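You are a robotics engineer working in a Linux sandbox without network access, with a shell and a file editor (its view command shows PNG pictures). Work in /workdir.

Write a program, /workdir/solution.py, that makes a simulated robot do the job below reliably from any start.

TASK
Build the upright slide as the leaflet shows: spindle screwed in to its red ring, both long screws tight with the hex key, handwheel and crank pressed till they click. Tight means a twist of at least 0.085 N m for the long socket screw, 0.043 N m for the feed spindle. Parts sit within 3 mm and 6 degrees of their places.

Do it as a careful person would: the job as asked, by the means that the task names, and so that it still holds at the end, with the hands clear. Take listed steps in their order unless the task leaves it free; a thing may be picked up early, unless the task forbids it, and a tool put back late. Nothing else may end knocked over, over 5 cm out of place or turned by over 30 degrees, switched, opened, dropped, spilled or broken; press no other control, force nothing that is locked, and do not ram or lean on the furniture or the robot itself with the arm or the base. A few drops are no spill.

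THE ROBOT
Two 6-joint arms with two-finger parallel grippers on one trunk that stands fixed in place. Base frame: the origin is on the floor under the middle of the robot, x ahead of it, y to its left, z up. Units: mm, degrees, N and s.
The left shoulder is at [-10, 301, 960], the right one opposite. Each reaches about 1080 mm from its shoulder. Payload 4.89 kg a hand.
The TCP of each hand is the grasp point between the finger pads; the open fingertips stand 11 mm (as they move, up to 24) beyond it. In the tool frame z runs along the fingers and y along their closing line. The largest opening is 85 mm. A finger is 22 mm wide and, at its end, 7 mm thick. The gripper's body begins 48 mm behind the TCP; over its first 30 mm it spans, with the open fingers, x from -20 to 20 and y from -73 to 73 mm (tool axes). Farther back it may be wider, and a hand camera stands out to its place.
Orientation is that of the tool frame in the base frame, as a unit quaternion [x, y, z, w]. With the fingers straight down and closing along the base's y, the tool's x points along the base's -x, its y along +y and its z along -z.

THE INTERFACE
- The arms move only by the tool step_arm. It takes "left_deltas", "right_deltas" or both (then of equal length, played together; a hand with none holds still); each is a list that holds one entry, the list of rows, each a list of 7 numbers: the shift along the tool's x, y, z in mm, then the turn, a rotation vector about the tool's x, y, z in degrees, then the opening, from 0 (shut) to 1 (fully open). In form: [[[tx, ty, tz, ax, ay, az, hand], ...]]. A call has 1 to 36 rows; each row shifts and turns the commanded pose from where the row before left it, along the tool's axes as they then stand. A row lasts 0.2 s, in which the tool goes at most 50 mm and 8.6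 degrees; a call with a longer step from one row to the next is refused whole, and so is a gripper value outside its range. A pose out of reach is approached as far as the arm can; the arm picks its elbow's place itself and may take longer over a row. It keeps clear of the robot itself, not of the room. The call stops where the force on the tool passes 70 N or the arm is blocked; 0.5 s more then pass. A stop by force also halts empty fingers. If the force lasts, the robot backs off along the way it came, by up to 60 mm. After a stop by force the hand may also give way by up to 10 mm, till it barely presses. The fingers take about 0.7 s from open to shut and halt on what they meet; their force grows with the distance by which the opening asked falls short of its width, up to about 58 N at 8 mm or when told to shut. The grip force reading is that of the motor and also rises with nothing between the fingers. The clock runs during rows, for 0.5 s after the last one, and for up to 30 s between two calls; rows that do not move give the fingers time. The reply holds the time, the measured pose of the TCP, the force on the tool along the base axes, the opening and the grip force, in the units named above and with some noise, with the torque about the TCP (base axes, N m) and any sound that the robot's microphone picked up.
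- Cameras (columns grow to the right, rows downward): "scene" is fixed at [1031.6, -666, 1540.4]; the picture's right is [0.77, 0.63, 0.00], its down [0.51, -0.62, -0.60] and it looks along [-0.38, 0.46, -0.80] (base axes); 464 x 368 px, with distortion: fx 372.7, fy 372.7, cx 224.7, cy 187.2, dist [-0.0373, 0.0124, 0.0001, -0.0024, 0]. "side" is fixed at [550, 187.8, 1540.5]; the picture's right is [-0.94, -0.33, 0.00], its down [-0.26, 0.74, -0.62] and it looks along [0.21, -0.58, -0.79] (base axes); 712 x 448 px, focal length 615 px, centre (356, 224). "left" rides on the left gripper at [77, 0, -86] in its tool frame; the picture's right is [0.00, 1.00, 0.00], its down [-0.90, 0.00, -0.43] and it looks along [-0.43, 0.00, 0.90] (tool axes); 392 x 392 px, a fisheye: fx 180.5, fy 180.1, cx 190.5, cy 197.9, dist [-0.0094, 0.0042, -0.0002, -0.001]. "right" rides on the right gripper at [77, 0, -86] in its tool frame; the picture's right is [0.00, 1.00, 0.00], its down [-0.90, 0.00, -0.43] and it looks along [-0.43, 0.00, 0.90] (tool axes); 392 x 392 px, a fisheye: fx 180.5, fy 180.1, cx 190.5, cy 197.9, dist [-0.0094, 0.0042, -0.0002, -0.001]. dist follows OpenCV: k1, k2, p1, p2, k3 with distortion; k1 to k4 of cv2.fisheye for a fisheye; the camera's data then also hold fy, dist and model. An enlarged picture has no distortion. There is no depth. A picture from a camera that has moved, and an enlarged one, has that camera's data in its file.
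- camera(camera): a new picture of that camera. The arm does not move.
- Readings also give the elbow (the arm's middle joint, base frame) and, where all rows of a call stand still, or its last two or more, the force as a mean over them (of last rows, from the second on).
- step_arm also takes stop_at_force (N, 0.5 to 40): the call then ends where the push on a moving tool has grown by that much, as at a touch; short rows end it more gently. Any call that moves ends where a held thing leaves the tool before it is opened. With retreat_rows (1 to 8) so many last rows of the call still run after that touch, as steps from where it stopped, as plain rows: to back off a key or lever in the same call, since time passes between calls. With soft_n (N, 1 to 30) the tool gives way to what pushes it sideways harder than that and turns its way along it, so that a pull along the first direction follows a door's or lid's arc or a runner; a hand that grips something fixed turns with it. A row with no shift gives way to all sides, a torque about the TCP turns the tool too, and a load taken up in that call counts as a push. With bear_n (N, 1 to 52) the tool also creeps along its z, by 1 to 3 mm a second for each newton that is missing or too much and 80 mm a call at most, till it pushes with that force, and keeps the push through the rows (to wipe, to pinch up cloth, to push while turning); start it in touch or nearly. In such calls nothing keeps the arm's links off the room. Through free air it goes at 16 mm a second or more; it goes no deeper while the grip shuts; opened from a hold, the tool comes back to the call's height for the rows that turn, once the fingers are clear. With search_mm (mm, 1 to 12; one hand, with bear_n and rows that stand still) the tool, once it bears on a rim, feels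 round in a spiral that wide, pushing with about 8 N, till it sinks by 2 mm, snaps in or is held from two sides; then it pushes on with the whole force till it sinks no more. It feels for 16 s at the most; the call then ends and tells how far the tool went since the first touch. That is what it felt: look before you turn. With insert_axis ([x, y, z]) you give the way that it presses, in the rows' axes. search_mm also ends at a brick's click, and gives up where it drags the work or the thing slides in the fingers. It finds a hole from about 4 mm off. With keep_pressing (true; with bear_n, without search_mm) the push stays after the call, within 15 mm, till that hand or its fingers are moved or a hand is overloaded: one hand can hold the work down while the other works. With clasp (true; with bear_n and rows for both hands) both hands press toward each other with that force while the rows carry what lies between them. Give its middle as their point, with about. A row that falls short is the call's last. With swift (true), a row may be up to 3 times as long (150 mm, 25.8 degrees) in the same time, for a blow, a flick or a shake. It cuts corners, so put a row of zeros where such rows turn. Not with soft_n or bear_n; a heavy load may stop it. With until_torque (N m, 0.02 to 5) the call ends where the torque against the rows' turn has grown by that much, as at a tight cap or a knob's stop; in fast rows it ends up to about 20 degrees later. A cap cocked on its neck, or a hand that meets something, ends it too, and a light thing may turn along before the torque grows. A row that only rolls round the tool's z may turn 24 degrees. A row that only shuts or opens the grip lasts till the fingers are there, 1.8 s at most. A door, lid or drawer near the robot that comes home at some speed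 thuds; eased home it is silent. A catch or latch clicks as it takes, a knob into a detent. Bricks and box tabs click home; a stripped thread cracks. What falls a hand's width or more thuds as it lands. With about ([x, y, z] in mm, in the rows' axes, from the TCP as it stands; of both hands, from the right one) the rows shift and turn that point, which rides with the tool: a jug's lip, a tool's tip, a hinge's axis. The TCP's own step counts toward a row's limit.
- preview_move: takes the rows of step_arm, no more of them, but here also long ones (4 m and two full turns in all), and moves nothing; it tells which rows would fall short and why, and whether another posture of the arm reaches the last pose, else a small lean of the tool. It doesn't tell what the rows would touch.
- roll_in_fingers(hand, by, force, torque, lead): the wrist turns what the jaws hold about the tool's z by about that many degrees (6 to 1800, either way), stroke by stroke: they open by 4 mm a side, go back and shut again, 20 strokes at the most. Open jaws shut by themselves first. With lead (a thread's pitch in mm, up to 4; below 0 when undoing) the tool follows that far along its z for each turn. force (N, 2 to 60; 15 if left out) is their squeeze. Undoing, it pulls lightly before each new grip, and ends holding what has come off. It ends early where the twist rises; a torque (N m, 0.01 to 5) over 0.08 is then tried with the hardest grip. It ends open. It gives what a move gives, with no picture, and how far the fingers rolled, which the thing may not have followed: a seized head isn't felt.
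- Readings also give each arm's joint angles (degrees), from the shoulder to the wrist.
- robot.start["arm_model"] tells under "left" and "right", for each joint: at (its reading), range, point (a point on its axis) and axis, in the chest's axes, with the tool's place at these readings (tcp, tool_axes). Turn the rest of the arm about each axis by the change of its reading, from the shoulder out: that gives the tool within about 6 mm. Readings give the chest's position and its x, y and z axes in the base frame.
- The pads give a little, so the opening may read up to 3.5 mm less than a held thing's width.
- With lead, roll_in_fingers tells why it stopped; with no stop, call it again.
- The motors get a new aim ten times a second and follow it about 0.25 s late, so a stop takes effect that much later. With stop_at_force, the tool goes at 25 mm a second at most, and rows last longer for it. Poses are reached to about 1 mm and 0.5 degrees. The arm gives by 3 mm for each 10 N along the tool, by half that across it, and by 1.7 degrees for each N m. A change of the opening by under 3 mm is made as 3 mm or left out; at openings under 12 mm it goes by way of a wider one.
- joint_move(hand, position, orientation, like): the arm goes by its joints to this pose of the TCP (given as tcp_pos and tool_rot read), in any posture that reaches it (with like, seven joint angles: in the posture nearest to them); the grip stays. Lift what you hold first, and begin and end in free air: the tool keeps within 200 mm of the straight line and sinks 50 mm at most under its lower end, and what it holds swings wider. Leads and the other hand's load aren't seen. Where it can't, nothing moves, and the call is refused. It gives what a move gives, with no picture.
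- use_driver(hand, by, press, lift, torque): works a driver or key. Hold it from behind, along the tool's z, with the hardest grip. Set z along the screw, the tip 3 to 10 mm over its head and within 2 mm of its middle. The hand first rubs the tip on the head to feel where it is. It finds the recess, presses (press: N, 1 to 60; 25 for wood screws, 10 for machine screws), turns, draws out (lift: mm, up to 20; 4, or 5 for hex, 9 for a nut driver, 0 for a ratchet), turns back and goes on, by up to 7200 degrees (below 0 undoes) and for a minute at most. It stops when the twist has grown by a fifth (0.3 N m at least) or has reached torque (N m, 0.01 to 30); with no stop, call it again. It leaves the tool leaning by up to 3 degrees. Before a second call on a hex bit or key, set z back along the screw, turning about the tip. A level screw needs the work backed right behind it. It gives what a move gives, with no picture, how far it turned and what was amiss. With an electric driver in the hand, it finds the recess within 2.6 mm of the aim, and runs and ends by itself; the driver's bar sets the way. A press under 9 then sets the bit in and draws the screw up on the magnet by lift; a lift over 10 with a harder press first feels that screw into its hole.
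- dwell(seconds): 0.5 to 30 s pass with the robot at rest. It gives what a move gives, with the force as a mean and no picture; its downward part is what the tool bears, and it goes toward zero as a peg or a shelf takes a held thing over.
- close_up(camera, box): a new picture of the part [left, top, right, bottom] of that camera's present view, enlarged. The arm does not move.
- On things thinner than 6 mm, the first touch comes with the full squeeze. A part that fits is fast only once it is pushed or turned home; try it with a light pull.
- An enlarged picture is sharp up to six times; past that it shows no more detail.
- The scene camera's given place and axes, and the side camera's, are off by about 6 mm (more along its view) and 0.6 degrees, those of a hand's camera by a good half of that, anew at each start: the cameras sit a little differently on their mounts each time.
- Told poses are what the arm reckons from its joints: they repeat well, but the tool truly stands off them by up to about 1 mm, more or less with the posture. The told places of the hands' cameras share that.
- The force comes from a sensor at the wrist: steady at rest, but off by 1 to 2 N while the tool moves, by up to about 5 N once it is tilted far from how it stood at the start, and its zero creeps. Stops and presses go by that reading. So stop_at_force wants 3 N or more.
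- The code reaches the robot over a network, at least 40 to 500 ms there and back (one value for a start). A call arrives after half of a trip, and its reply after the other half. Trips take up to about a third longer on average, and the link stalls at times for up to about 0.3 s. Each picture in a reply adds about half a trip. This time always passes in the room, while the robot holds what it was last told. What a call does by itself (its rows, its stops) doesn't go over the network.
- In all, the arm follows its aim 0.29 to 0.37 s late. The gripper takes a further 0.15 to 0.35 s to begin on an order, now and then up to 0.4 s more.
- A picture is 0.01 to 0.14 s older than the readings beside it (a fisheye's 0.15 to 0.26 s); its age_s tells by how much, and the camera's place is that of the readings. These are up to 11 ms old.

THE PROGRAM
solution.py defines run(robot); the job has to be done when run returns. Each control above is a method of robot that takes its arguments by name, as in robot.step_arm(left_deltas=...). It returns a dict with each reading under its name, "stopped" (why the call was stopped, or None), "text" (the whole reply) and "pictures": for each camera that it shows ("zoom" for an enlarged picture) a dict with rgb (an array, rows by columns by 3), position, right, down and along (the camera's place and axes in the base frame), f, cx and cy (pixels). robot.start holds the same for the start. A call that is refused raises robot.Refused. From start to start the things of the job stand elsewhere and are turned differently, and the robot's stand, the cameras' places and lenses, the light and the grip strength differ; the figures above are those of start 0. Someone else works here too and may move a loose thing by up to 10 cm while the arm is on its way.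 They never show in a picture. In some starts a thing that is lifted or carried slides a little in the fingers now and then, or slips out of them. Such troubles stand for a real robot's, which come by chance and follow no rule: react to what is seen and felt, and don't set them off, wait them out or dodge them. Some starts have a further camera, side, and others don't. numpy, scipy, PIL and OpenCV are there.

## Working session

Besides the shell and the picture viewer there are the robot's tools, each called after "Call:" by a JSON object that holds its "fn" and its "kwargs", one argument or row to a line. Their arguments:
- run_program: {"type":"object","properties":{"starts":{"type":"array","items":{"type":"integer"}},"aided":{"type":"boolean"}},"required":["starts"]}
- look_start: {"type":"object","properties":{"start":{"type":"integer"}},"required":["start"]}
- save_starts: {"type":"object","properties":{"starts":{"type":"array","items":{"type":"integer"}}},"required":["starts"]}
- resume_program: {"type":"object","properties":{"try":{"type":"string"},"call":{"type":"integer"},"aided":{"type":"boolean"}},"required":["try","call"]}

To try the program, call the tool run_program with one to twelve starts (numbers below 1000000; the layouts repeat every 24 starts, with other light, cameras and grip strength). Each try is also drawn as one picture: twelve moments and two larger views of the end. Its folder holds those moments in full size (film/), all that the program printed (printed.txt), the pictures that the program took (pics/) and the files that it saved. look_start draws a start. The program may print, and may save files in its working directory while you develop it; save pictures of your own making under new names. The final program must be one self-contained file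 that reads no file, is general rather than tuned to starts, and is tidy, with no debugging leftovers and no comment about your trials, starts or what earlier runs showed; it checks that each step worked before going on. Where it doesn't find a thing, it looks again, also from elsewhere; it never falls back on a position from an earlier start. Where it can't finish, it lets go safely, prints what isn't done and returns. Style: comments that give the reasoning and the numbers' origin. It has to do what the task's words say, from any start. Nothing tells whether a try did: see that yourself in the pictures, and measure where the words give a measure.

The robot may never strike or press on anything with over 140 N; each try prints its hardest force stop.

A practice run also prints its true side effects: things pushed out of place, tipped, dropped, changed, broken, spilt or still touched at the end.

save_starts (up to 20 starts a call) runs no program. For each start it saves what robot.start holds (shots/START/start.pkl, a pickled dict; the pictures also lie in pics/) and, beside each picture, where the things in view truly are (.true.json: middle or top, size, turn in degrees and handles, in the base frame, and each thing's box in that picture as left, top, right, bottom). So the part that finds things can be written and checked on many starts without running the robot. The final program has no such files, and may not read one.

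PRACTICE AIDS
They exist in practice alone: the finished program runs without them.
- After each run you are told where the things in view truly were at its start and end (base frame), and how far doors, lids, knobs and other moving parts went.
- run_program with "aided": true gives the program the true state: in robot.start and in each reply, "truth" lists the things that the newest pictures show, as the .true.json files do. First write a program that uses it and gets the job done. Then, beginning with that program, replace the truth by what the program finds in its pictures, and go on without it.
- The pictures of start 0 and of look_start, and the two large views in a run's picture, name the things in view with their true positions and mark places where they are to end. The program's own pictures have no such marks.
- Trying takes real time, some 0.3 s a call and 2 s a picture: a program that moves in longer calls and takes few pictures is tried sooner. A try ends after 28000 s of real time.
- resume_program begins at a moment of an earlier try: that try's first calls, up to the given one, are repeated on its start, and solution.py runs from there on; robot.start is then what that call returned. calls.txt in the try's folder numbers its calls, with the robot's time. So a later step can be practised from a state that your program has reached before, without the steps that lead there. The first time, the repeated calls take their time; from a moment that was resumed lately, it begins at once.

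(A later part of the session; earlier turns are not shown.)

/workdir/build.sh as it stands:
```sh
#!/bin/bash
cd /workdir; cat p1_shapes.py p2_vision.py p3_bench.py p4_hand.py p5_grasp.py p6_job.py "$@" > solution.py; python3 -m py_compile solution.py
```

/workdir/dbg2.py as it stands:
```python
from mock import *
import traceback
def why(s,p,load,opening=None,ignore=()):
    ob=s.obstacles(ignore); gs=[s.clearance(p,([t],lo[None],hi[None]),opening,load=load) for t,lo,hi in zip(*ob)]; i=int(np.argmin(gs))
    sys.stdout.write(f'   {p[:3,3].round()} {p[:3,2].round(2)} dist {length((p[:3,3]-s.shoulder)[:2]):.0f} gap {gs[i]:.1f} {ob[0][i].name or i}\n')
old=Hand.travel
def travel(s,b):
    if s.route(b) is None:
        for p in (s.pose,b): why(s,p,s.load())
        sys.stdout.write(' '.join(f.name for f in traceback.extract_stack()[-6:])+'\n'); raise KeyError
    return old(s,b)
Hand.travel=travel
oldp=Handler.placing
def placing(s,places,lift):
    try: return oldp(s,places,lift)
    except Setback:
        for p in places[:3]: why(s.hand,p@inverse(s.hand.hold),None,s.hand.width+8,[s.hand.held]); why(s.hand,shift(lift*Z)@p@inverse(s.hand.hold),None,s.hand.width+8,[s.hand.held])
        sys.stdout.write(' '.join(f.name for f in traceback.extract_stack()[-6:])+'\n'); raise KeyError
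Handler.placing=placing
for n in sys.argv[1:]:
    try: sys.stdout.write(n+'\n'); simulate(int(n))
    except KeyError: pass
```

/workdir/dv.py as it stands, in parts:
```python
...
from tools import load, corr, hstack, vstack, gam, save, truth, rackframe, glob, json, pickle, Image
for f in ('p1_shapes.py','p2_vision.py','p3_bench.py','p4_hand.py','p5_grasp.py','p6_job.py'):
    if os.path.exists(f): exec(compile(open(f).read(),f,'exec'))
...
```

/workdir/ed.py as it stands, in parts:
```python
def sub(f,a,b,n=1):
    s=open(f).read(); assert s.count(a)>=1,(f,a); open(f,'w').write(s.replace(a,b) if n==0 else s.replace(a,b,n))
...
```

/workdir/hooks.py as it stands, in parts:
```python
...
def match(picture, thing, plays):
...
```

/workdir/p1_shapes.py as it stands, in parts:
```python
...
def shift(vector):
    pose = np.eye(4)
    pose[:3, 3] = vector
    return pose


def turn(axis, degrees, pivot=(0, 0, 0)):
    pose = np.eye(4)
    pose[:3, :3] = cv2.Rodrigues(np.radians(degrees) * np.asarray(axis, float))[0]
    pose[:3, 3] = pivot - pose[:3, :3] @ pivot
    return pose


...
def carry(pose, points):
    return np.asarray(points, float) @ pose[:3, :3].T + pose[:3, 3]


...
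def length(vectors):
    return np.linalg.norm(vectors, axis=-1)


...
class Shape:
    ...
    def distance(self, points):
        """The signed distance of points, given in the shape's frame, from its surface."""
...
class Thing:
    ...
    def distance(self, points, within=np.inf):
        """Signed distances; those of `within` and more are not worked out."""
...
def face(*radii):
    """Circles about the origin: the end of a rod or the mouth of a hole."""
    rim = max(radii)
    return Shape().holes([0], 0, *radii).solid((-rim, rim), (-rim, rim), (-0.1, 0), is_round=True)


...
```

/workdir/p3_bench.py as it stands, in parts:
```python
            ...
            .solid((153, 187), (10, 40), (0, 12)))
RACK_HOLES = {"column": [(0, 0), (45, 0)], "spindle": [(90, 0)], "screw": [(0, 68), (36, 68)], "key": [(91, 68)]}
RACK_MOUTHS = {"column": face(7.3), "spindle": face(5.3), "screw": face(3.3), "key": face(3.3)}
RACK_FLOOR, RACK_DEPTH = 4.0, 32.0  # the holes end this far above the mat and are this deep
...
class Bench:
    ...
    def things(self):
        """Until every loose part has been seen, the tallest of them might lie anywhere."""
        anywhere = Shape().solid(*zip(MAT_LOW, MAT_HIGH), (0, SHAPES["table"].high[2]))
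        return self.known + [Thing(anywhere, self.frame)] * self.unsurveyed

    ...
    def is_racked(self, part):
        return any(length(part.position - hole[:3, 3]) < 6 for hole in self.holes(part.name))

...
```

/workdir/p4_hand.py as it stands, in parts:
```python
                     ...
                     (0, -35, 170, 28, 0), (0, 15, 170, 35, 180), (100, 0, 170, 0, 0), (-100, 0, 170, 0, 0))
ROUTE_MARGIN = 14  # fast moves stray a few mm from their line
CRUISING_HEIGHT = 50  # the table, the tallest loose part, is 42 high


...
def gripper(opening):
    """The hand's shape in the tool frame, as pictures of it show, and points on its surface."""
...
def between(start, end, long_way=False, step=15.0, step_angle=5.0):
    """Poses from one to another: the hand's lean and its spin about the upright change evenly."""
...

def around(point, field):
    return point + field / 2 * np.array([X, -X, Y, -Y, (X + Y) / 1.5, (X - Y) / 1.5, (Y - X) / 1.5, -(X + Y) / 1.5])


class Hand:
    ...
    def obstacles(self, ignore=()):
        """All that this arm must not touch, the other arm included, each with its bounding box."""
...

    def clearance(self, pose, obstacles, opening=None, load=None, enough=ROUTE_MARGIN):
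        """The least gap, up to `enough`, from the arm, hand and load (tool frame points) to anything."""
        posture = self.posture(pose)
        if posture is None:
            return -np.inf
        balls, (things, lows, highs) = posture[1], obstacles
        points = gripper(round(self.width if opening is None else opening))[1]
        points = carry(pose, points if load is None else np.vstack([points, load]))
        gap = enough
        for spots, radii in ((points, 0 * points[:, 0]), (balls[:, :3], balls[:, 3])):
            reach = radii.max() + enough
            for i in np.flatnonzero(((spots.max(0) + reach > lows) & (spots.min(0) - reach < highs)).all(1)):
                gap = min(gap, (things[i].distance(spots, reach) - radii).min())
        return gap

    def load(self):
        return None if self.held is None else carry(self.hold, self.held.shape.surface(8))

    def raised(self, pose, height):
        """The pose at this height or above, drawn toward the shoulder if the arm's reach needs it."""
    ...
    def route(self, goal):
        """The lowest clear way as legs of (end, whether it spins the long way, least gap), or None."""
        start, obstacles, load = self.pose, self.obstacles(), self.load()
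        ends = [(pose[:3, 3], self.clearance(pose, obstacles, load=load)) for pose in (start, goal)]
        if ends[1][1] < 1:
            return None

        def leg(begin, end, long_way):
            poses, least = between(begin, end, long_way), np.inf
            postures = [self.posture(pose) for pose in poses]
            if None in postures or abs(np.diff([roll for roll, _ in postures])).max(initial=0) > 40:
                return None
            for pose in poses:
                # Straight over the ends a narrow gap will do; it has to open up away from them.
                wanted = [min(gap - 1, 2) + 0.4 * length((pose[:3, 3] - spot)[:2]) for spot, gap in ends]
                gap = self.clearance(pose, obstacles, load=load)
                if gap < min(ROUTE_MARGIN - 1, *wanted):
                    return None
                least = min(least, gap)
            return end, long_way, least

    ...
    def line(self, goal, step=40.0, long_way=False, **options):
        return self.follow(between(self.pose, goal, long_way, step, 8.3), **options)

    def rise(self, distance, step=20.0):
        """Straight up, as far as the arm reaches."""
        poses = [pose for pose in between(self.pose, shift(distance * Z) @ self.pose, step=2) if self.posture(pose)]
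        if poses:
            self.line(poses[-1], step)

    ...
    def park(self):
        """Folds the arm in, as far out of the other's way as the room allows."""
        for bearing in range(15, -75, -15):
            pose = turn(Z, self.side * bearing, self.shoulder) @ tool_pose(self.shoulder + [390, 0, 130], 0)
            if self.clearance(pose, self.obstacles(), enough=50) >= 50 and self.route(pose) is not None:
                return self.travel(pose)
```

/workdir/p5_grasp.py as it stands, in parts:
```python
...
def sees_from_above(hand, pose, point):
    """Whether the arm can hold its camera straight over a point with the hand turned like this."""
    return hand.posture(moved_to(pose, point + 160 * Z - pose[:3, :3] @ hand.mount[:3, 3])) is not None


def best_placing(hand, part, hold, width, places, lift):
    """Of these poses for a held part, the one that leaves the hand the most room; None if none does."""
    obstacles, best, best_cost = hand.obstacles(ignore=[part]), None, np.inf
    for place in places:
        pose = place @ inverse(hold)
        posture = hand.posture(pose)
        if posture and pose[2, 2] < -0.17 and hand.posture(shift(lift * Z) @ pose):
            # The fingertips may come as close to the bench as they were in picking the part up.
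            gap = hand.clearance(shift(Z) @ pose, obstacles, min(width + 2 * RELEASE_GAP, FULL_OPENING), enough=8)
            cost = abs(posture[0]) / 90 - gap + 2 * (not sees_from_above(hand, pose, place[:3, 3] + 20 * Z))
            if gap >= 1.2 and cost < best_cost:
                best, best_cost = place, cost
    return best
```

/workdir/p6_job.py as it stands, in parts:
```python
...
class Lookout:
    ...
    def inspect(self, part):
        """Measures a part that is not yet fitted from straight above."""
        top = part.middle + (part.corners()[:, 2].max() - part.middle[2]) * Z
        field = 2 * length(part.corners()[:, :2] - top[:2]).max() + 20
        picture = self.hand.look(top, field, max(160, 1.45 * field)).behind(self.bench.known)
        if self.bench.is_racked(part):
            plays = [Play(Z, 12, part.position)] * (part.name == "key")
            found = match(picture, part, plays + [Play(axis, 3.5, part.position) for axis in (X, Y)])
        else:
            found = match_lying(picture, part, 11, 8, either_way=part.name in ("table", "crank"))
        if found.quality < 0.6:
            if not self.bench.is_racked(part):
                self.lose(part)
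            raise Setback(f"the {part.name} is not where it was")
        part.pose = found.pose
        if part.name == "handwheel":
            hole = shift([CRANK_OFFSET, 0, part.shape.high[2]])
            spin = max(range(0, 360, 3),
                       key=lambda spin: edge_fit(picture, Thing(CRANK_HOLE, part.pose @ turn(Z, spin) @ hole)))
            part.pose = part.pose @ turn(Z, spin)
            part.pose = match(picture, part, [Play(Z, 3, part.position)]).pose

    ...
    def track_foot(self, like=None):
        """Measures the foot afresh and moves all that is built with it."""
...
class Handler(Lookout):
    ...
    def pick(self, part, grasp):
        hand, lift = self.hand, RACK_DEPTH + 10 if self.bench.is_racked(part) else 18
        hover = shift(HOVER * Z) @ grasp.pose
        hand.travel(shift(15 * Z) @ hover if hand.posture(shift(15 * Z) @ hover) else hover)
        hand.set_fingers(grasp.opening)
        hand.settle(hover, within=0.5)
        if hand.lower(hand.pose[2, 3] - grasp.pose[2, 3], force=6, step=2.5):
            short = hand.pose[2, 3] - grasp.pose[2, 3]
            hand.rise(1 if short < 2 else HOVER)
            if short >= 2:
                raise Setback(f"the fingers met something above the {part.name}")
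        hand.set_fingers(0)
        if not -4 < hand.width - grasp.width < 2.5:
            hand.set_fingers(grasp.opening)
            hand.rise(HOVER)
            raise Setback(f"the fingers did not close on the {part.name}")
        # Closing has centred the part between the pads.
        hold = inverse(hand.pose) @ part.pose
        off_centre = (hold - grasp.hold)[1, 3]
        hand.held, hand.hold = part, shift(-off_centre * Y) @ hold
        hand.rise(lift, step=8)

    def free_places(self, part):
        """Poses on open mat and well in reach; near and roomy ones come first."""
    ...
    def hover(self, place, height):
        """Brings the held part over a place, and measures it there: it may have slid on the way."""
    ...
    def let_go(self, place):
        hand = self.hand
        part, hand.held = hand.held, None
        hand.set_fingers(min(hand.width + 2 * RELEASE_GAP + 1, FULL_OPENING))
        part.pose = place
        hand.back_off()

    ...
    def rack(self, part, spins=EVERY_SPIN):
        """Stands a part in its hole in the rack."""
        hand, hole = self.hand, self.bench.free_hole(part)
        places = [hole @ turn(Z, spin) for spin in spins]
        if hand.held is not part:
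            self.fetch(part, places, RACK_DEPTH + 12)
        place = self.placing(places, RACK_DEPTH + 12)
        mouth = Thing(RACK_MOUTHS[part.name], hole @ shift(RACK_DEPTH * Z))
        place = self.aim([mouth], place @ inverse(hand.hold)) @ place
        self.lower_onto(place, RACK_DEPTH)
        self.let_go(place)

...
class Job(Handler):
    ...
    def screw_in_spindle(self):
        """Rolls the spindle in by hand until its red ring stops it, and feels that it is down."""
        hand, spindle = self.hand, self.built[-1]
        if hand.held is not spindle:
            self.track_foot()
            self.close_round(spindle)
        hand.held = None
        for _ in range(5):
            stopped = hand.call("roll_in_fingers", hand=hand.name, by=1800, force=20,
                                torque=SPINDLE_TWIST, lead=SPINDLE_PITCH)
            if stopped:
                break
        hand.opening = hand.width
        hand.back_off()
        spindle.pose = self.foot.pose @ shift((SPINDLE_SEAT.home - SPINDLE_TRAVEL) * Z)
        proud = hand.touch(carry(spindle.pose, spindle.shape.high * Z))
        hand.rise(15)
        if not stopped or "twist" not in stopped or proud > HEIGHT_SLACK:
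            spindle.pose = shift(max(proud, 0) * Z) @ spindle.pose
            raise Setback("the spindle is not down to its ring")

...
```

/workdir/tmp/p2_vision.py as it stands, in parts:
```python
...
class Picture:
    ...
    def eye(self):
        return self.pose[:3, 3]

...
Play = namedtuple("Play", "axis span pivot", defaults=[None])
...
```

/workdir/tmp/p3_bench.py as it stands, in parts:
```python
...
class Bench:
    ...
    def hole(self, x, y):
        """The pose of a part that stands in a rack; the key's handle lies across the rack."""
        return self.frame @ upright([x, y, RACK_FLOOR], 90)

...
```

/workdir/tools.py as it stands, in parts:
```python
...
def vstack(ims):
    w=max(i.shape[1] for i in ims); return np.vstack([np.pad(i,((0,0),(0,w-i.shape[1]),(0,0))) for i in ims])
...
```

```bash
cd /workdir && python3 - <<'E'
from ed import *
sub('p3_bench.py','"screw": [(0, 68), (36, 68)]','"screw": [(-3, 68), (33, 68)]')
sub('p3_bench.py','{"column": face(7.3), "spindle": face(5.3), "screw": face(3.3), "key": face(3.3)}','{"column": face(7.6), "spindle": face(5.6), "screw": face(3.6), "key": face(3.5)}')
sub('p6_job.py','''            plays = [Play(Z, 12, part.position)] * (part.name == "key")
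            found = match(picture, part, plays + [Play(axis, 3.5, part.position) for axis in (X, Y)])
''','''            pivot = carry(part.pose, RACK_DEPTH / 2 * Z)
            plays = [Play(Z, 12, pivot)] * (part.name == "key")
            found = match(picture, part, plays + [Play(axis, 3.5, pivot) for axis in (X, Y)])
''')
# arm clearance as a margin
between('p4_hand.py','    def clearance(self','    def load(self)','''    def arm_gap(self, pose, obstacles):
        """The least gap, up to ARM_MARGIN, from the arm's links to anything."""
        posture = self.posture(pose)
        if posture is None:
            return -np.inf
        return least_gap(posture[1][:, :3], obstacles, ARM_MARGIN, posture[1][:, 3])

    def clearance(self, pose, obstacles, opening=None, load=None, enough=ROUTE_MARGIN, margin=ARM_MARGIN):
        """The least gap, up to `enough`, from the hand and its load (tool frame points) to anything.

        Where the arm's links don't keep their margin, there is none at all.
        """
        if self.arm_gap(pose, obstacles) < margin:
            return -np.inf
        points = gripper(round(self.width if opening is None else opening))[1]
        return least_gap(carry(pose, points if load is None else np.vstack([points, load])), obstacles, enough)

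''')
sub('p4_hand.py','''def around(point, field):''','''def least_gap(spots, obstacles, enough, radii=0.0):
    """The least gap, up to `enough`, from points or balls to the obstacles."""
    (things, lows, highs), reach = obstacles, np.max(radii) + enough
    near = np.flatnonzero(((spots.max(0) + reach > lows) & (spots.min(0) - reach < highs)).all(1))
    return min([enough, *[(things[i].distance(spots, reach) - radii).min() for i in near]])


def around(point, field):''')
sub('p4_hand.py','''ROUTE_MARGIN = 14  # fast moves stray a few mm from their line
''','''ROUTE_MARGIN = 14  # fast moves stray a few mm from their line
ARM_MARGIN = 16  # where the arm stops; in passing, half of it will do
''')
sub('p4_hand.py','''        ends = [(pose[:3, 3], self.clearance(pose, obstacles, load=load)) for pose in (start, goal)]
''','''        margin = np.clip(self.arm_gap(start, obstacles) - 2, -20, ARM_MARGIN / 2)
        ends = [(pose[:3, 3], max(self.clearance(pose, obstacles, load=load, margin=margin), -5))
                for pose in (start, goal)]
''')
sub('p4_hand.py','''                gap = self.clearance(pose, obstacles, load=load)
''','''                gap = self.clearance(pose, obstacles, load=load, margin=margin)
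''')
sub('p4_hand.py','''            if self.clearance(pose, self.obstacles(), enough=50) >= 50 and''','''            if self.clearance(pose, self.obstacles(), enough=50) >= 50 and''')
sub('p6_job.py','''        hand.travel(shift(15 * Z) @ hover if hand.posture(shift(15 * Z) @ hover) else hover)
''','''        hand.travel(hand.raised(hover, hover[2, 3] + 15))
''')
sub('p6_job.py','''        hand.rise(lift, step=8)

''','''        if self.bench.is_racked(part) and not hand.posture(shift(lift * Z) @ hand.pose):
            hand.line(self.tipping(part.pose) @ hand.pose)
        hand.rise(lift, step=8)

    def tipping(self, hole):
        """The lean toward the shoulder that a hole in the rack allows; it adds 8 mm to the reach."""
        inward = (self.hand.shoulder - hole[:3, 3]) * [1, 1, 0]
        return turn(np.cross(Z, inward / length(inward)), 1.5, carry(hole, RACK_DEPTH / 2 * Z))

''')
sub('p6_job.py','''        places = [hole @ turn(Z, spin) for spin in spins]
''','''        places = [lean @ hole @ turn(Z, spin) for lean in (np.eye(4), self.tipping(hole)) for spin in spins]
''')
sub('p5_grasp.py','''            cost = abs(posture[0]) / 90 - gap + 2 * (not sees_from_above(hand, pose, place[:3, 3] + 20 * Z))
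''','''            cost = (abs(posture[0]) / 90 - gap + 100 * length(place[2, :2]) * (place[2, 2] > 0.9)
                    + 2 * (not sees_from_above(hand, pose, place[:3, 3] + 20 * Z)))
''')
sub('p6_job.py','''        if hand.held is not spindle:
            self.track_foot()
''','''        if hand.held is spindle and length(carry(hand.hold, [0 * Z, 70 * Z])[:, :2]).max() > 1.5:
            self.let_go(spindle.pose)  # the wrist has to roll about the spindle's own axis
        if hand.held is not spindle:
            self.track_foot()
''')
E
sed -i 's/def why(s,p,load,opening=None,ignore=()):/def why(s,p,load,opening=None,ignore=()):\n    sys.stdout.write(f"   arm {s.arm_gap(p,s.obstacles(ignore)):.0f}")/' dbg2.py
(python3 mock.py 0 1 2 3 4 5 6 7 8 9 10 11 > tmp/m1.txt 2>&1 &) ; python3 mock.py 12 13 14 15 16 17 18 19 20 21 22 23 > tmp/m2.txt 2>&1; sleep 20; cat tmp/m1.txt tmp/m2.txt | cut -c1-700
```

```text
0 | >>The upright slide is built. | 397 calls 78 pics 1164s cpu 15
1 | relocate table 15 | >>The upright slide is built. | 414 calls 80 pics 1213s cpu 12
2 | relocate crank 15 | >>The upright slide is built. | 411 calls 80 pics 1227s cpu 13
3 | >>The upright slide is built. | 435 calls 85 pics 1253s cpu 13
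4 | relocate buffer ring 25 | >>The upright slide is built. | 420 calls 80 pics 1231s cpu 13
5 | relocate thrust ring 25 | relocate crank 0 | >>The upright slide is built. | 432 calls 82 pics 1225s cpu 14
6 | relocate collar 15 | >>The upright slide is built. | 424 calls 80 pics 1259s cpu 15
7 | relocate foot 0 | >>The upright slide is built. | 418 calls 80 pics 1218s cpu 12
8 | relocate buffer ring 35 | relocate table 35 | >>The upright slide is built. | 430 calls 82 pics 1270s cpu 12
9 | >>  setback: no better place for the foot | >>  setback: no better place for the foot | >>  setback: no better place for the foot | >>  setback: no better place for the foot | >>  setback: no better place for the foot | >>  setback: no better place for the foot | >>Not done: setting out the foot; fitting a column; fitting a column; fitting a buffer ring; fitting a buffer ring; fitting the table; starting the spindle; screwing the spindle in; fitting the thrust ring; fitting the head plate; putting a screw in; putting a screw in; tightening a screw; tightening a screw; putting the key back; fitting the collar; fitting the handwheel; pressing the handwheel home; fitting the crank; pressing
10 | relocate crank 0 | >>The upright slide is built. | 411 calls 80 pics 1179s cpu 14
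11 | relocate foot 0 | relocate buffer ring 25 | relocate head plate 0 | relocate collar 25 | >>The upright slide is built. | 472 calls 86 pics 1335s cpu 18
12 | relocate foot 0 | relocate buffer ring 45 | >>  setback: the thrust ring is out of reach | >>  setback: the thrust ring is out of reach | >>  setback: the thrust ring is out of reach | >>  setback: the thrust ring is out of reach | >>  setback: the thrust ring is out of reach | >>  setback: the thrust ring is out of reach | >>Not done: fitting the thrust ring; fitting the head plate; putting a screw in; putting a screw in; tightening a screw; tightening a screw; putting the key back; fitting the collar; fitting the handwheel; pressing the handwheel home; fitting the crank; pressing the crank home; leaving the key as it stood; clearing the hands | 224 calls 51 pics 541s cpu 48
13 | >>The upright slide is built. | 400 calls 78 pics 1165s cpu 12
14 | >>The upright slide is built. | 394 calls 78 pics 1158s cpu 12
15 | relocate foot 0 | inspect:thrust ring@16 | >>  setback: the key is out of reach | >>  setback: the key is out of reach | >>  setback: the key is out of reach | >>  setback: the key is out of reach | >>  setback: the key is out of reach | >>  setback: the key is out of reach | >>Not done: fitting the thrust ring; fitting the head plate; putting a screw in; putting a screw in; tightening a screw; tightening a screw; putting the key back; fitting the collar; fitting the handwheel; pressing the handwheel home; fitting the crank; pressing the crank home; leaving the key as it stood; clearing the hands | 222 calls 55 pics 524s cpu 18
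16 | relocate crank 0 | >>The upright slide is built. | 416 calls 80 pics 1186s cpu 13
17 | >>  setback: no clear way for the arm | >>  setback: no clear way for the arm | >>  setback: no clear way for the arm | >>  setback: no clear way for the arm | >>  setback: no clear way for the arm | >>  setback: no clear way for the arm | >>Not done: putting a screw in; putting a screw in; tightening a screw; tightening a screw; putting the key back; fitting the collar; fitting the handwheel; pressing the handwheel home; fitting the crank; pressing the crank home; leaving the key as it stood; clearing the hands | 262 calls 62 pics 592s cpu 10
18 | >>  setback: the table is out of reach | >>  setback: the table is out of reach | >>  setback: the table is out of reach | >>  setback: the table is out of reach | >>  setback: the table is out of reach | >>  setback: the table is out of reach | >>Not done: fitting the table; starting the spindle; screwing the spindle in; fitting the thrust ring; fitting the head plate; putting a screw in; putting a screw in; tightening a screw; tightening a screw; putting the key back; fitting the collar; fitting the handwheel; pressing the handwheel home; fitting the crank; pressing the crank home; leaving the key as it stood; clearing the hands | 144 calls 39 pics 250s cpu 7
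19 | relocate head plate 25 | relocate crank 25 | >>The upright slide is built. | 427 calls 82 pics 1233s cpu 16
20 | >>The upright slide is built. | 394 calls 78 pics 1153s cpu 13
21 | relocate foot 15 | relocate crank 0 | >>The upright slide is built. | 472 calls 89 pics 1310s cpu 18
22 | relocate crank 0 | >>The upright slide is built. | 411 calls 80 pics 1187s cpu 12
23 | relocate head plate 45 | relocate crank 0 | >>The upright slide is built. | 436 calls 82 pics 1226s cpu 14
```

```bash
cd /workdir && ./build.sh hooks.py
```

```text
(no output)
```

Call:
{"fn": "run_program", "kwargs": {
  "starts": [0,25,26,27,34,45],
  "aided": true
}}

```text
start 0: the program ran to its end; ended at 3172 s after 631 calls; force stops 0; side effects: slide key is still touched; picture: runs/025_start0/film.png
truly, at the start (base frame, mm): slide foot middle [836.0, -300.0, 751.0], turned 58.0 degrees; guide column middle [685.0, -190.0, 794.0], turned -90.0 degrees; red buffer ring middle [665.0, -272.0, 744.0], turned 32.0 degrees; guide column middle [730.0, -190.0, 794.0], turned -90.0 degrees; red buffer ring middle [836.0, -531.0, 744.0], turned -68.0 degrees; slide table middle [633.0, -77.0, 761.0], turned -90.0 degrees; thrust ring middle [671.0, -317.0, 743.0], turned 68.0 degrees; head plate middle [703.0, -364.0, 748.0], turned -175.0 degrees; graduated collar middle [652.0, -508.0, 746.0], turned -6.0 degrees; long socket screw middle [684.0, -122.0, 806.0], turned -90.0 degrees; long socket screw middle [720.0, -122.0, 806.0], turned -90.0 degrees; feed spindle middle [775.0, -190.0, 786.0], turned -90.0 degrees; slide handwheel middle [710.0, -440.0, 748.0], turned 87.0 degrees; crank handle middle [613.0, -183.0, 746.0], turned 57.0 degrees; stepped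 shaft middle [680.0, -10.0, 774.0], turned -90.0 degrees; short shaft middle [715.0, -10.0, 767.0], turned -90.0 degrees
truly, at the end (base frame, mm): slide foot middle [839.0, -290.0, 751.0], turned 49.0 degrees; guide column middle [854.0, -272.0, 802.0], turned -116.0 degrees; red buffer ring middle [822.0, -308.0, 766.0], turned -12.0 degrees; guide column middle [822.0, -308.0, 802.0], turned -101.0 degrees; red buffer ring middle [854.0, -273.0, 766.0], turned -60.0 degrees; slide table middle [835.0, -288.0, 791.0], turned -132.0 degrees; thrust ring middle [838.0, -290.0, 848.0], turned 159.0 degrees; head plate middle [838.0, -291.0, 856.0], turned -132.0 degrees; graduated collar middle [652.0, -508.0, 746.0], turned -6.0 degrees; long socket screw middle [854.0, -272.0, 808.0], turned -16.0 degrees; long socket screw middle [823.0, -308.0, 814.0], turned -99.0 degrees; feed spindle middle [838.0, -290.0, 844.0], turned -176.0 degrees; slide handwheel middle [710.0, -440.0, 748.0], turned 87.0 degrees; crank handle middle [613.0, -183.0, 746.0], turned 57.0 degrees; blue hex key middle [850.0, -278.0, 939.0], turned -90.0 degrees; leaflet middle [1089.0, -281.0, 873.0], turned -89.0 degrees
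  setback: the screw does not come tight
  setback: the screw does not come tight
  setback: the screw does not come tight
  setback: the screw does not come tight
  setback: the screw does not come tight
  setback: the screw does not come tight
Not done: tightening a screw; tightening a screw; putting the key back; fitting the collar; fitting the handwheel; pressing the handwheel home; fitting the crank; pressing the crank home; leaving the key as it stood; clearing the hands

start 25: the program ran to its end; ended at 694 s after 313 calls; force stops 0; side effects: slide tie a is still touched; picture: runs/025_start25/film.png
truly, at the start (base frame, mm): slide foot middle [874.0, -286.0, 751.0], turned 123.0 degrees; guide column middle [735.0, -90.0, 794.0], turned -90.0 degrees; red buffer ring middle [807.0, -153.0, 744.0], turned -26.0 degrees; guide column middle [780.0, -90.0, 794.0], turned -90.0 degrees; red buffer ring middle [670.0, -341.0, 744.0], turned -8.0 degrees; slide table middle [680.0, -104.0, 761.0], turned 87.0 degrees; thrust ring middle [673.0, -8.0, 743.0], turned 109.0 degrees; head plate middle [745.0, -310.0, 748.0], turned -180.0 degrees; graduated collar middle [926.0, -404.0, 746.0], turned 179.0 degrees; long socket screw middle [734.0, -22.0, 806.0], turned -90.0 degrees; long socket screw middle [770.0, -22.0, 806.0], turned -90.0 degrees; feed spindle middle [825.0, -90.0, 786.0], turned -90.0 degrees; slide handwheel middle [766.0, -417.0, 748.0], turned 80.0 degrees; crank handle middle [724.0, -195.0, 746.0], turned 115.0 degrees; stepped shaft middle [730.0, 90.0, 774.0], turned -90.0 degrees; short shaft middle [765.0, 90.0, 767.0], turned -90.0 degrees
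truly, at the end (base frame, mm): slide foot middle [874.0, -286.0, 751.0], turned 123.0 degrees; guide column middle [861.0, -265.0, 802.0], turned 140.0 degrees; red buffer ring middle [861.0, -265.0, 766.0], turned 29.0 degrees; guide column middle [887.0, -306.0, 802.0], turned -107.0 degrees; red buffer ring middle [887.0, -306.0, 766.0], turned -24.0 degrees; slide table middle [871.0, -287.0, 791.0], turned -58.0 degrees; thrust ring middle [874.0, -285.0, 848.0], turned 35.0 degrees; head plate middle [874.0, -286.0, 856.0], turned 122.0 degrees; graduated collar middle [926.0, -404.0, 746.0], turned 179.0 degrees; long socket screw middle [928.0, -297.0, 845.0], turned -87.0 degrees; long socket screw middle [770.0, -22.0, 806.0], turned -90.0 degrees; feed spindle middle [874.0, -285.0, 844.0], turned -29.0 degrees; slide handwheel middle [766.0, -417.0, 748.0], turned 80.0 degrees; crank handle middle [724.0, -195.0, 746.0], turned 115.0 degrees; leaflet middle [1107.0, -251.0, 873.0], turned -95.0 degrees; blue hex key middle [826.0, -22.0, 797.0], turned -90.0 degrees
  setback: no clear way for the arm
  setback: no clear way for the arm
  setback: no clear way for the arm
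  setback: no clear way for the arm
  setback: no clear way for the arm
  setback: no clear way for the arm
Not done: putting a screw in; putting a screw in; tightening a screw; tightening a screw; putting the key back; fitting the collar; fitting the handwheel; pressing the handwheel home; fitting the crank; pressing the crank home; leaving the key as it stood; clearing the hands

start 26: the program ran to its end; ended at 179 s after 102 calls; force stops 0; side effects: none; picture: runs/025_start26/film.png
truly, at the start (base frame, mm): slide foot middle [798.0, -270.0, 751.0], turned -83.0 degrees; guide column middle [735.0, -140.0, 794.0], turned -90.0 degrees; red buffer ring middle [710.0, -214.0, 744.0], turned 98.0 degrees; guide column middle [780.0, -140.0, 794.0], turned -90.0 degrees; red buffer ring middle [713.0, -21.0, 744.0], turned 145.0 degrees; slide table middle [769.0, -398.0, 761.0], turned 8.0 degrees; thrust ring middle [998.0, -238.0, 743.0], turned 171.0 degrees; head plate middle [793.0, -503.0, 748.0], turned 45.0 degrees; graduated collar middle [936.0, -263.0, 746.0], turned -53.0 degrees; long socket screw middle [734.0, -72.0, 806.0], turned -90.0 degrees; long socket screw middle [770.0, -72.0, 806.0], turned -90.0 degrees; feed spindle middle [825.0, -140.0, 786.0], turned -90.0 degrees; slide handwheel middle [917.0, -397.0, 748.0], turned 75.0 degrees; crank handle middle [711.0, -266.0, 746.0], turned 143.0 degrees; stepped shaft middle [730.0, 40.0, 774.0], turned -90.0 degrees; short shaft middle [765.0, 40.0, 767.0], turned -90.0 degrees
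truly, at the end (base frame, mm): slide foot middle [798.0, -270.0, 751.0], turned -83.0 degrees; guide column middle [735.0, -140.0, 794.0], turned -90.0 degrees; red buffer ring middle [710.0, -214.0, 744.0], turned 98.0 degrees; guide column middle [780.0, -140.0, 794.0], turned -90.0 degrees; red buffer ring middle [713.0, -21.0, 744.0], turned 145.0 degrees; slide table middle [769.0, -398.0, 761.0], turned 8.0 degrees; thrust ring middle [998.0, -238.0, 743.0], turned 171.0 degrees; head plate middle [793.0, -503.0, 748.0], turned 45.0 degrees; graduated collar middle [936.0, -263.0, 746.0], turned -53.0 degrees; long socket screw middle [734.0, -72.0, 806.0], turned -90.0 degrees; long socket screw middle [770.0, -72.0, 806.0], turned -90.0 degrees; feed spindle middle [825.0, -140.0, 786.0], turned -90.0 degrees; slide handwheel middle [917.0, -397.0, 748.0], turned 75.0 degrees; crank handle middle [711.0, -266.0, 746.0], turned 143.0 degrees; leaflet middle [1128.0, -204.0, 873.0], turned -92.0 degrees
  setback: not found: handwheel, thrust ring
  setback: not found: thrust ring
  setback: not found: thrust ring
  setback: not found: thrust ring
  setback: not found: thrust ring
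  setback: not found: thrust ring
Not done: setting out the foot; fitting a column; fitting a column; fitting a buffer ring; fitting a buffer ring; fitting the table; starting the spindle; screwing the spindle in; fitting the thrust ring; fitting the head plate; putting a screw in; putting a screw in; tightening a screw; tightening a screw; putting the key back; fitting the collar; fitting the handwheel; pressing the handwheel home; fitting the crank; pressing the crank home; leaving the key as it stood; clearing the hands

start 27: the program ran to its end; ended at 158 s after 86 calls; force stops 0; side effects: none; picture: runs/025_start27/film.png
truly, at the start (base frame, mm): slide foot middle [830.0, -309.0, 751.0], turned 88.0 degrees; guide column middle [685.0, -140.0, 794.0], turned -90.0 degrees; red buffer ring middle [748.0, -464.0, 744.0], turned -135.0 degrees; guide column middle [730.0, -140.0, 794.0], turned -90.0 degrees; red buffer ring middle [912.0, -231.0, 744.0], turned -168.0 degrees; slide table middle [711.0, -263.0, 761.0], turned -43.0 degrees; thrust ring middle [927.0, -345.0, 743.0], turned 96.0 degrees; head plate middle [758.0, -521.0, 748.0], turned -169.0 degrees; graduated collar middle [628.0, -136.0, 746.0], turned 157.0 degrees; long socket screw middle [684.0, -72.0, 806.0], turned -90.0 degrees; long socket screw middle [720.0, -72.0, 806.0], turned -90.0 degrees; feed spindle middle [775.0, -140.0, 786.0], turned -90.0 degrees; slide handwheel middle [900.0, -436.0, 748.0], turned 97.0 degrees; crank handle middle [825.0, -153.0, 746.0], turned 149.0 degrees; stepped shaft middle [680.0, 40.0, 774.0], turned -90.0 degrees; short shaft middle [715.0, 40.0, 767.0], turned -90.0 degrees
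truly, at the end (base frame, mm): slide foot middle [830.0, -309.0, 751.0], turned 88.0 degrees; guide column middle [831.0, -284.0, 802.0], turned -120.0 degrees; red buffer ring middle [748.0, -464.0, 744.0], turned -135.0 degrees; guide column middle [730.0, -140.0, 794.0], turned -90.0 degrees; red buffer ring middle [912.0, -231.0, 744.0], turned -168.0 degrees; slide table middle [711.0, -263.0, 761.0], turned -43.0 degrees; thrust ring middle [927.0, -345.0, 743.0], turned 96.0 degrees; head plate middle [758.0, -521.0, 748.0], turned -169.0 degrees; graduated collar middle [628.0, -136.0, 746.0], turned 157.0 degrees; long socket screw middle [684.0, -72.0, 806.0], turned -90.0 degrees; long socket screw middle [720.0, -72.0, 806.0], turned -90.0 degrees; feed spindle middle [775.0, -140.0, 786.0], turned -90.0 degrees; slide handwheel middle [900.0, -436.0, 748.0], turned 97.0 degrees; crank handle middle [825.0, -153.0, 746.0], turned 149.0 degrees; blue hex key middle [776.0, -72.0, 797.0], turned -90.0 degrees; black shaft middle [750.0, 40.0, 777.0], turned -90.0 degrees
  setback: the column is not where it was
  setback: the column is not where it was
  setback: the column is not where it was
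  setback: the column is not where it was
  setback: the column is not where it was
  setback: the column is not where it was
  setback: the column is not where it was
  setback: the column is not where it was
  setback: the column is not where it was
Not done: fitting a column; fitting a buffer ring; fitting a buffer ring; fitting the table; starting the spindle; screwing the spindle in; fitting the thrust ring; fitting the head plate; putting a screw in; putting a screw in; tightening a screw; tightening a screw; putting the key back; fitting the collar; fitting the handwheel; pressing the handwheel home; fitting the crank; pressing the crank home; leaving the key as it stood; clearing the hands

start 34: the program ran to its end; ended at 304 s after 186 calls; force stops 0; side effects: none; picture: runs/025_start34/film.png
truly, at the start (base frame, mm): slide foot middle [719.0, 414.0, 751.0], turned -58.0 degrees; guide column middle [513.0, 456.0, 794.0], turned -45.0 degrees; red buffer ring middle [627.0, 461.0, 744.0], turned 75.0 degrees; guide column middle [545.0, 488.0, 794.0], turned -45.0 degrees; red buffer ring middle [816.0, 312.0, 744.0], turned -121.0 degrees; slide table middle [552.0, 374.0, 761.0], turned 6.0 degrees; thrust ring middle [704.0, 578.0, 743.0], turned -21.0 degrees; head plate middle [669.0, 277.0, 748.0], turned -65.0 degrees; graduated collar middle [782.0, 501.0, 746.0], turned 15.0 degrees; long socket screw middle [464.0, 503.0, 806.0], turned -45.0 degrees; long socket screw middle [489.0, 529.0, 806.0], turned -45.0 degrees; feed spindle middle [576.0, 520.0, 786.0], turned -45.0 degrees; slide handwheel middle [869.0, 251.0, 748.0], turned 136.0 degrees; crank handle middle [575.0, 649.0, 747.0], turned -30.0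 degrees; blue hex key middle [529.0, 568.0, 797.0], turned -45.0 degrees; stepped shaft middle [382.0, 580.0, 774.0], turned -45.0 degrees
truly, at the end (base frame, mm): slide foot middle [719.0, 414.0, 751.0], turned -58.0 degrees; guide column middle [706.0, 435.0, 802.0], turned 63.0 degrees; red buffer ring middle [706.0, 434.0, 766.0], turned 52.0 degrees; guide column middle [732.0, 394.0, 802.0], turned -37.0 degrees; red buffer ring middle [732.0, 394.0, 766.0], turned -127.0 degrees; slide table middle [716.0, 412.0, 791.0], turned -58.0 degrees; thrust ring middle [704.0, 578.0, 743.0], turned -21.0 degrees; head plate middle [669.0, 277.0, 748.0], turned -65.0 degrees; graduated collar middle [782.0, 501.0, 746.0], turned 15.0 degrees; long socket screw middle [464.0, 503.0, 806.0], turned -45.0 degrees; long socket screw middle [489.0, 529.0, 806.0], turned -45.0 degrees; feed spindle middle [576.0, 520.0, 786.0], turned -45.0 degrees; slide handwheel middle [869.0, 251.0, 748.0], turned 136.0 degrees; crank handle middle [575.0, 649.0, 747.0], turned -30.0 degrees; blue hex key middle [529.0, 568.0, 797.0], turned -45.0 degrees; door middle [428.0, -358.0, 999.0], turned to 0.0 degrees (shut 0.0, open 100.0)
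truly, parts that move: door turns from 0 (shut) to 100 (open) degrees: 0 at the start, 0 to 0 on the way, 0 at the end; door lever turns from 0 (shut) to 40 (open) degrees: -0 at the start, -0 to -0 on the way, -0 at the end
  setback: the spindle is not where it was
  setback: the spindle is not where it was
  setback: the spindle is not where it was
  setback: the spindle is not where it was
  setback: the spindle is not where it was
  setback: the spindle is not where it was
Not done: starting the spindle; screwing the spindle in; fitting the thrust ring; fitting the head plate; putting a screw in; putting a screw in; tightening a screw; tightening a screw; putting the key back; fitting the collar; fitting the handwheel; pressing the handwheel home; fitting the crank; pressing the crank home; leaving the key as it stood; clearing the hands

start 45: the program ran to its end; ended at 2236 s after 515 calls; force stops 0; side effects: slide key is still touched; picture: runs/025_start45/film.png
truly, at the start (base frame, mm): slide foot middle [825.0, -579.0, 751.0], turned -8.0 degrees; guide column middle [735.0, -190.0, 794.0], turned -90.0 degrees; red buffer ring middle [771.0, -284.0, 744.0], turned 23.0 degrees; guide column middle [780.0, -190.0, 794.0], turned -90.0 degrees; red buffer ring middle [847.0, -324.0, 744.0], turned -159.0 degrees; slide table middle [929.0, -391.0, 761.0], turned -79.0 degrees; thrust ring middle [790.0, -347.0, 743.0], turned 116.0 degrees; head plate middle [818.0, -415.0, 748.0], turned -90.0 degrees; graduated collar middle [787.0, -157.0, 746.0], turned 89.0 degrees; long socket screw middle [734.0, -122.0, 806.0], turned -90.0 degrees; long socket screw middle [770.0, -122.0, 806.0], turned -90.0 degrees; feed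 spindle middle [825.0, -190.0, 786.0], turned -90.0 degrees; slide handwheel middle [694.0, -300.0, 748.0], turned 138.0 degrees; crank handle middle [888.0, -234.0, 746.0], turned 123.0 degrees; stepped shaft middle [730.0, -10.0, 774.0], turned -90.0 degrees; short shaft middle [765.0, -10.0, 767.0], turned -90.0 degrees
truly, at the end (base frame, mm): slide foot middle [817.0, -555.0, 751.0], turned -8.0 degrees; guide column middle [841.0, -559.0, 802.0], turned -99.0 degrees; red buffer ring middle [793.0, -551.0, 766.0], turned 7.0 degrees; guide column middle [794.0, -551.0, 802.0], turned -100.0 degrees; red buffer ring middle [841.0, -558.0, 766.0], turned -155.0 degrees; slide table middle [818.0, -551.0, 791.0], turned 170.0 degrees; thrust ring middle [817.0, -555.0, 848.0], turned 121.0 degrees; head plate middle [817.0, -555.0, 856.0], turned -9.0 degrees; graduated collar middle [787.0, -157.0, 746.0], turned 89.0 degrees; long socket screw middle [841.0, -559.0, 808.0], turned 32.0 degrees; long socket screw middle [794.0, -552.0, 809.0], turned -110.0 degrees; feed spindle middle [817.0, -555.0, 844.0], turned -41.0 degrees; slide handwheel middle [694.0, -300.0, 748.0], turned 138.0 degrees; crank handle middle [888.0, -234.0, 746.0], turned 123.0 degrees; blue hex key middle [796.0, -551.0, 975.0], turned -104.0 degrees; leaflet middle [1101.0, -348.0, 873.0], turned -93.0 degrees
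truly, parts that move: door turns from 0 (shut) to 100 (open) degrees: 0 at the start, 0 to 0 on the way, 0 at the end
  setback: the screw does not come tight
  setback: the screw does not come tight
  setback: a move was stopped in row 9 (right hand): the arm was blocked (forearm on something outside); the commanded pose is now the measured one
  setback: a move was stopped in row 2 (right hand): the arm was blocked; the commanded pose is now the measured one
  setback: a move was stopped in row 3 (right hand): the arm was blocked; the commanded pose is now the measured one
  setback: a move was stopped in row 3 (right hand): the arm was blocked; the commanded pose is now the measured one
Not done: tightening a screw; putting the key back; fitting the collar; fitting the handwheel; pressing the handwheel home; fitting the crank; pressing the crank home; leaving the key as it stood; clearing the hands
```

```bash
cd /workdir && for d in runs/025*; do echo $d; ls -l --time-style=full-iso $d | awk '{print $7,$9}' | sort | sed -n '2p;$p'; ls -l --time-style=full-iso $d/m001.jpg $d/log.txt | awk '{print $7,$9}'; done; head -3 runs/025_start0/calls.txt; grep -n "use_driver" -A0 runs/025_start0/log.txt | cut -c1-420 | head -20
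```

```text
runs/025_start0
00:00:00.000000000 calls.txt
23:17:10.940319671 film
23:16:01.396317129 runs/025_start0/log.txt
20:44:16.623352664 runs/025_start0/m001.jpg
runs/025_start25
00:00:00.000000000 calls.txt
21:06:40.944033491 film
21:06:08.012032288 runs/025_start25/log.txt
20:44:15.388207488 runs/025_start25/m001.jpg
runs/025_start26
00:00:00.000000000 calls.txt
20:48:27.579993530 film
20:48:17.087993146 runs/025_start26/log.txt
20:44:47.181107753 runs/025_start26/m001.jpg
runs/025_start27
00:00:00.000000000 calls.txt
20:47:52.963992264 film
20:47:43.906855279 runs/025_start27/log.txt
20:44:45.887985427 runs/025_start27/m001.jpg
runs/025_start34
00:00:00.000000000 calls.txt
20:51:39.372000539 film
20:51:27.961291084 runs/025_start34/log.txt
20:44:14.842294170 runs/025_start34/m001.jpg
runs/025_start45
00:00:00.000000000 calls.txt
22:32:41.940222121 film
22:31:54.356220382 runs/025_start45/log.txt
20:44:17.088531756 runs/025_start45/m001.jpg
1 4.9 s step_arm
2 6.8 s step_arm
3 10.7 s step_arm
220:[ 825.2|342]     use_driver {'by': 3000, 'press': 10, 'lift': 5, 'torque': 0.15} [845.7, -276.3, 976.8] F [0.6, -0.3, 0.4] T [-0.01, 0.04, 0.02] w 67.9 the bit has found no recess turned: 0.0
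--
225:[ 902.0|348]     use_driver {'by': 3000, 'press': 10, 'lift': 5, 'torque': 0.15} [847.6, -282.2, 978.8] F [0.9, 0.8, -0.4] T [-0.11, 0.12, 0.01] w 67.9  turned: 110.0
--
230:[ 973.4|353]     use_driver {'by': 3000, 'press': 10, 'lift': 5, 'torque': 0.15} [848.6, -280.5, 976.4] F [0.7, 1.1, -0.8] T [-0.21, 0.08, 0.01] w 67.9 the bit has found no recess turned: 0.0
--
235:[1050.7|358]     use_driver {'by': 3000, 'press': 10, 'lift': 5, 'torque': 0.15} [848.4, -279.8, 978.2] F [0.2, 0.8, -1.6] T [-0.14, 0.02, 0.02] w 67.9  turned: 100.0
--
240:[1132.3|366]     use_driver {'by': 3000, 'press': 10, 'lift': 5, 'torque': 0.15} [848.3, -280.5, 977.9] F [0.4, 0.6, -0.7] T [-0.1, 0.04, -0.01] w 67.9  turned: 110.0
--
248:[1210.3|376]     use_driver {'by': 3000, 'press': 10, 'lift': 5, 'torque': 0.15} [845.2, -281.4, 975.6] F [0.6, 0.4, 0.1] T [-0.04, 0.08, 0.01] w 67.9 the bit has found no recess turned: 0.0
--
258:[1278.2|390]     use_driver {'by': 3000, 'press': 10, 'lift': 5, 'torque': 0.15} [847.9, -279.6, 975.5] F [0.8, 0.9, -0.7] T [-0.14, 0.1, -0.02] w 67.9  turned: 452.0
--
263:[1354.6|398]     use_driver {'by': 3000, 'press': 10, 'lift': 5, 'torque': 0.15} [849.2, -279.5, 973.2] F [0.8, 0.2, -0.2] T [-0.06, 0.03, 0.0] w 67.9 the bit has found no recess turned: 0.0
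--
268:[1434.8|406]     use_driver {'by': 3000, 'press': 10, 'lift': 5, 'torque': 0.15} [847.5, -279.9, 975.6] F [0.9, 1.3, 0.0] T [-0.22, 0.13, 0.0] w 67.9  turned: 111.0
--
273:[1511.3|414]     use_driver {'by': 3000, 'press': 10, 'lift': 5, 'torque': 0.15} [846.1, -282.1, 973.5] F [1.0, -0.3, 0.8] T [0.06, 0.17, 0.01] w 67.9 the bit has found no recess turned: 0.0
--
```

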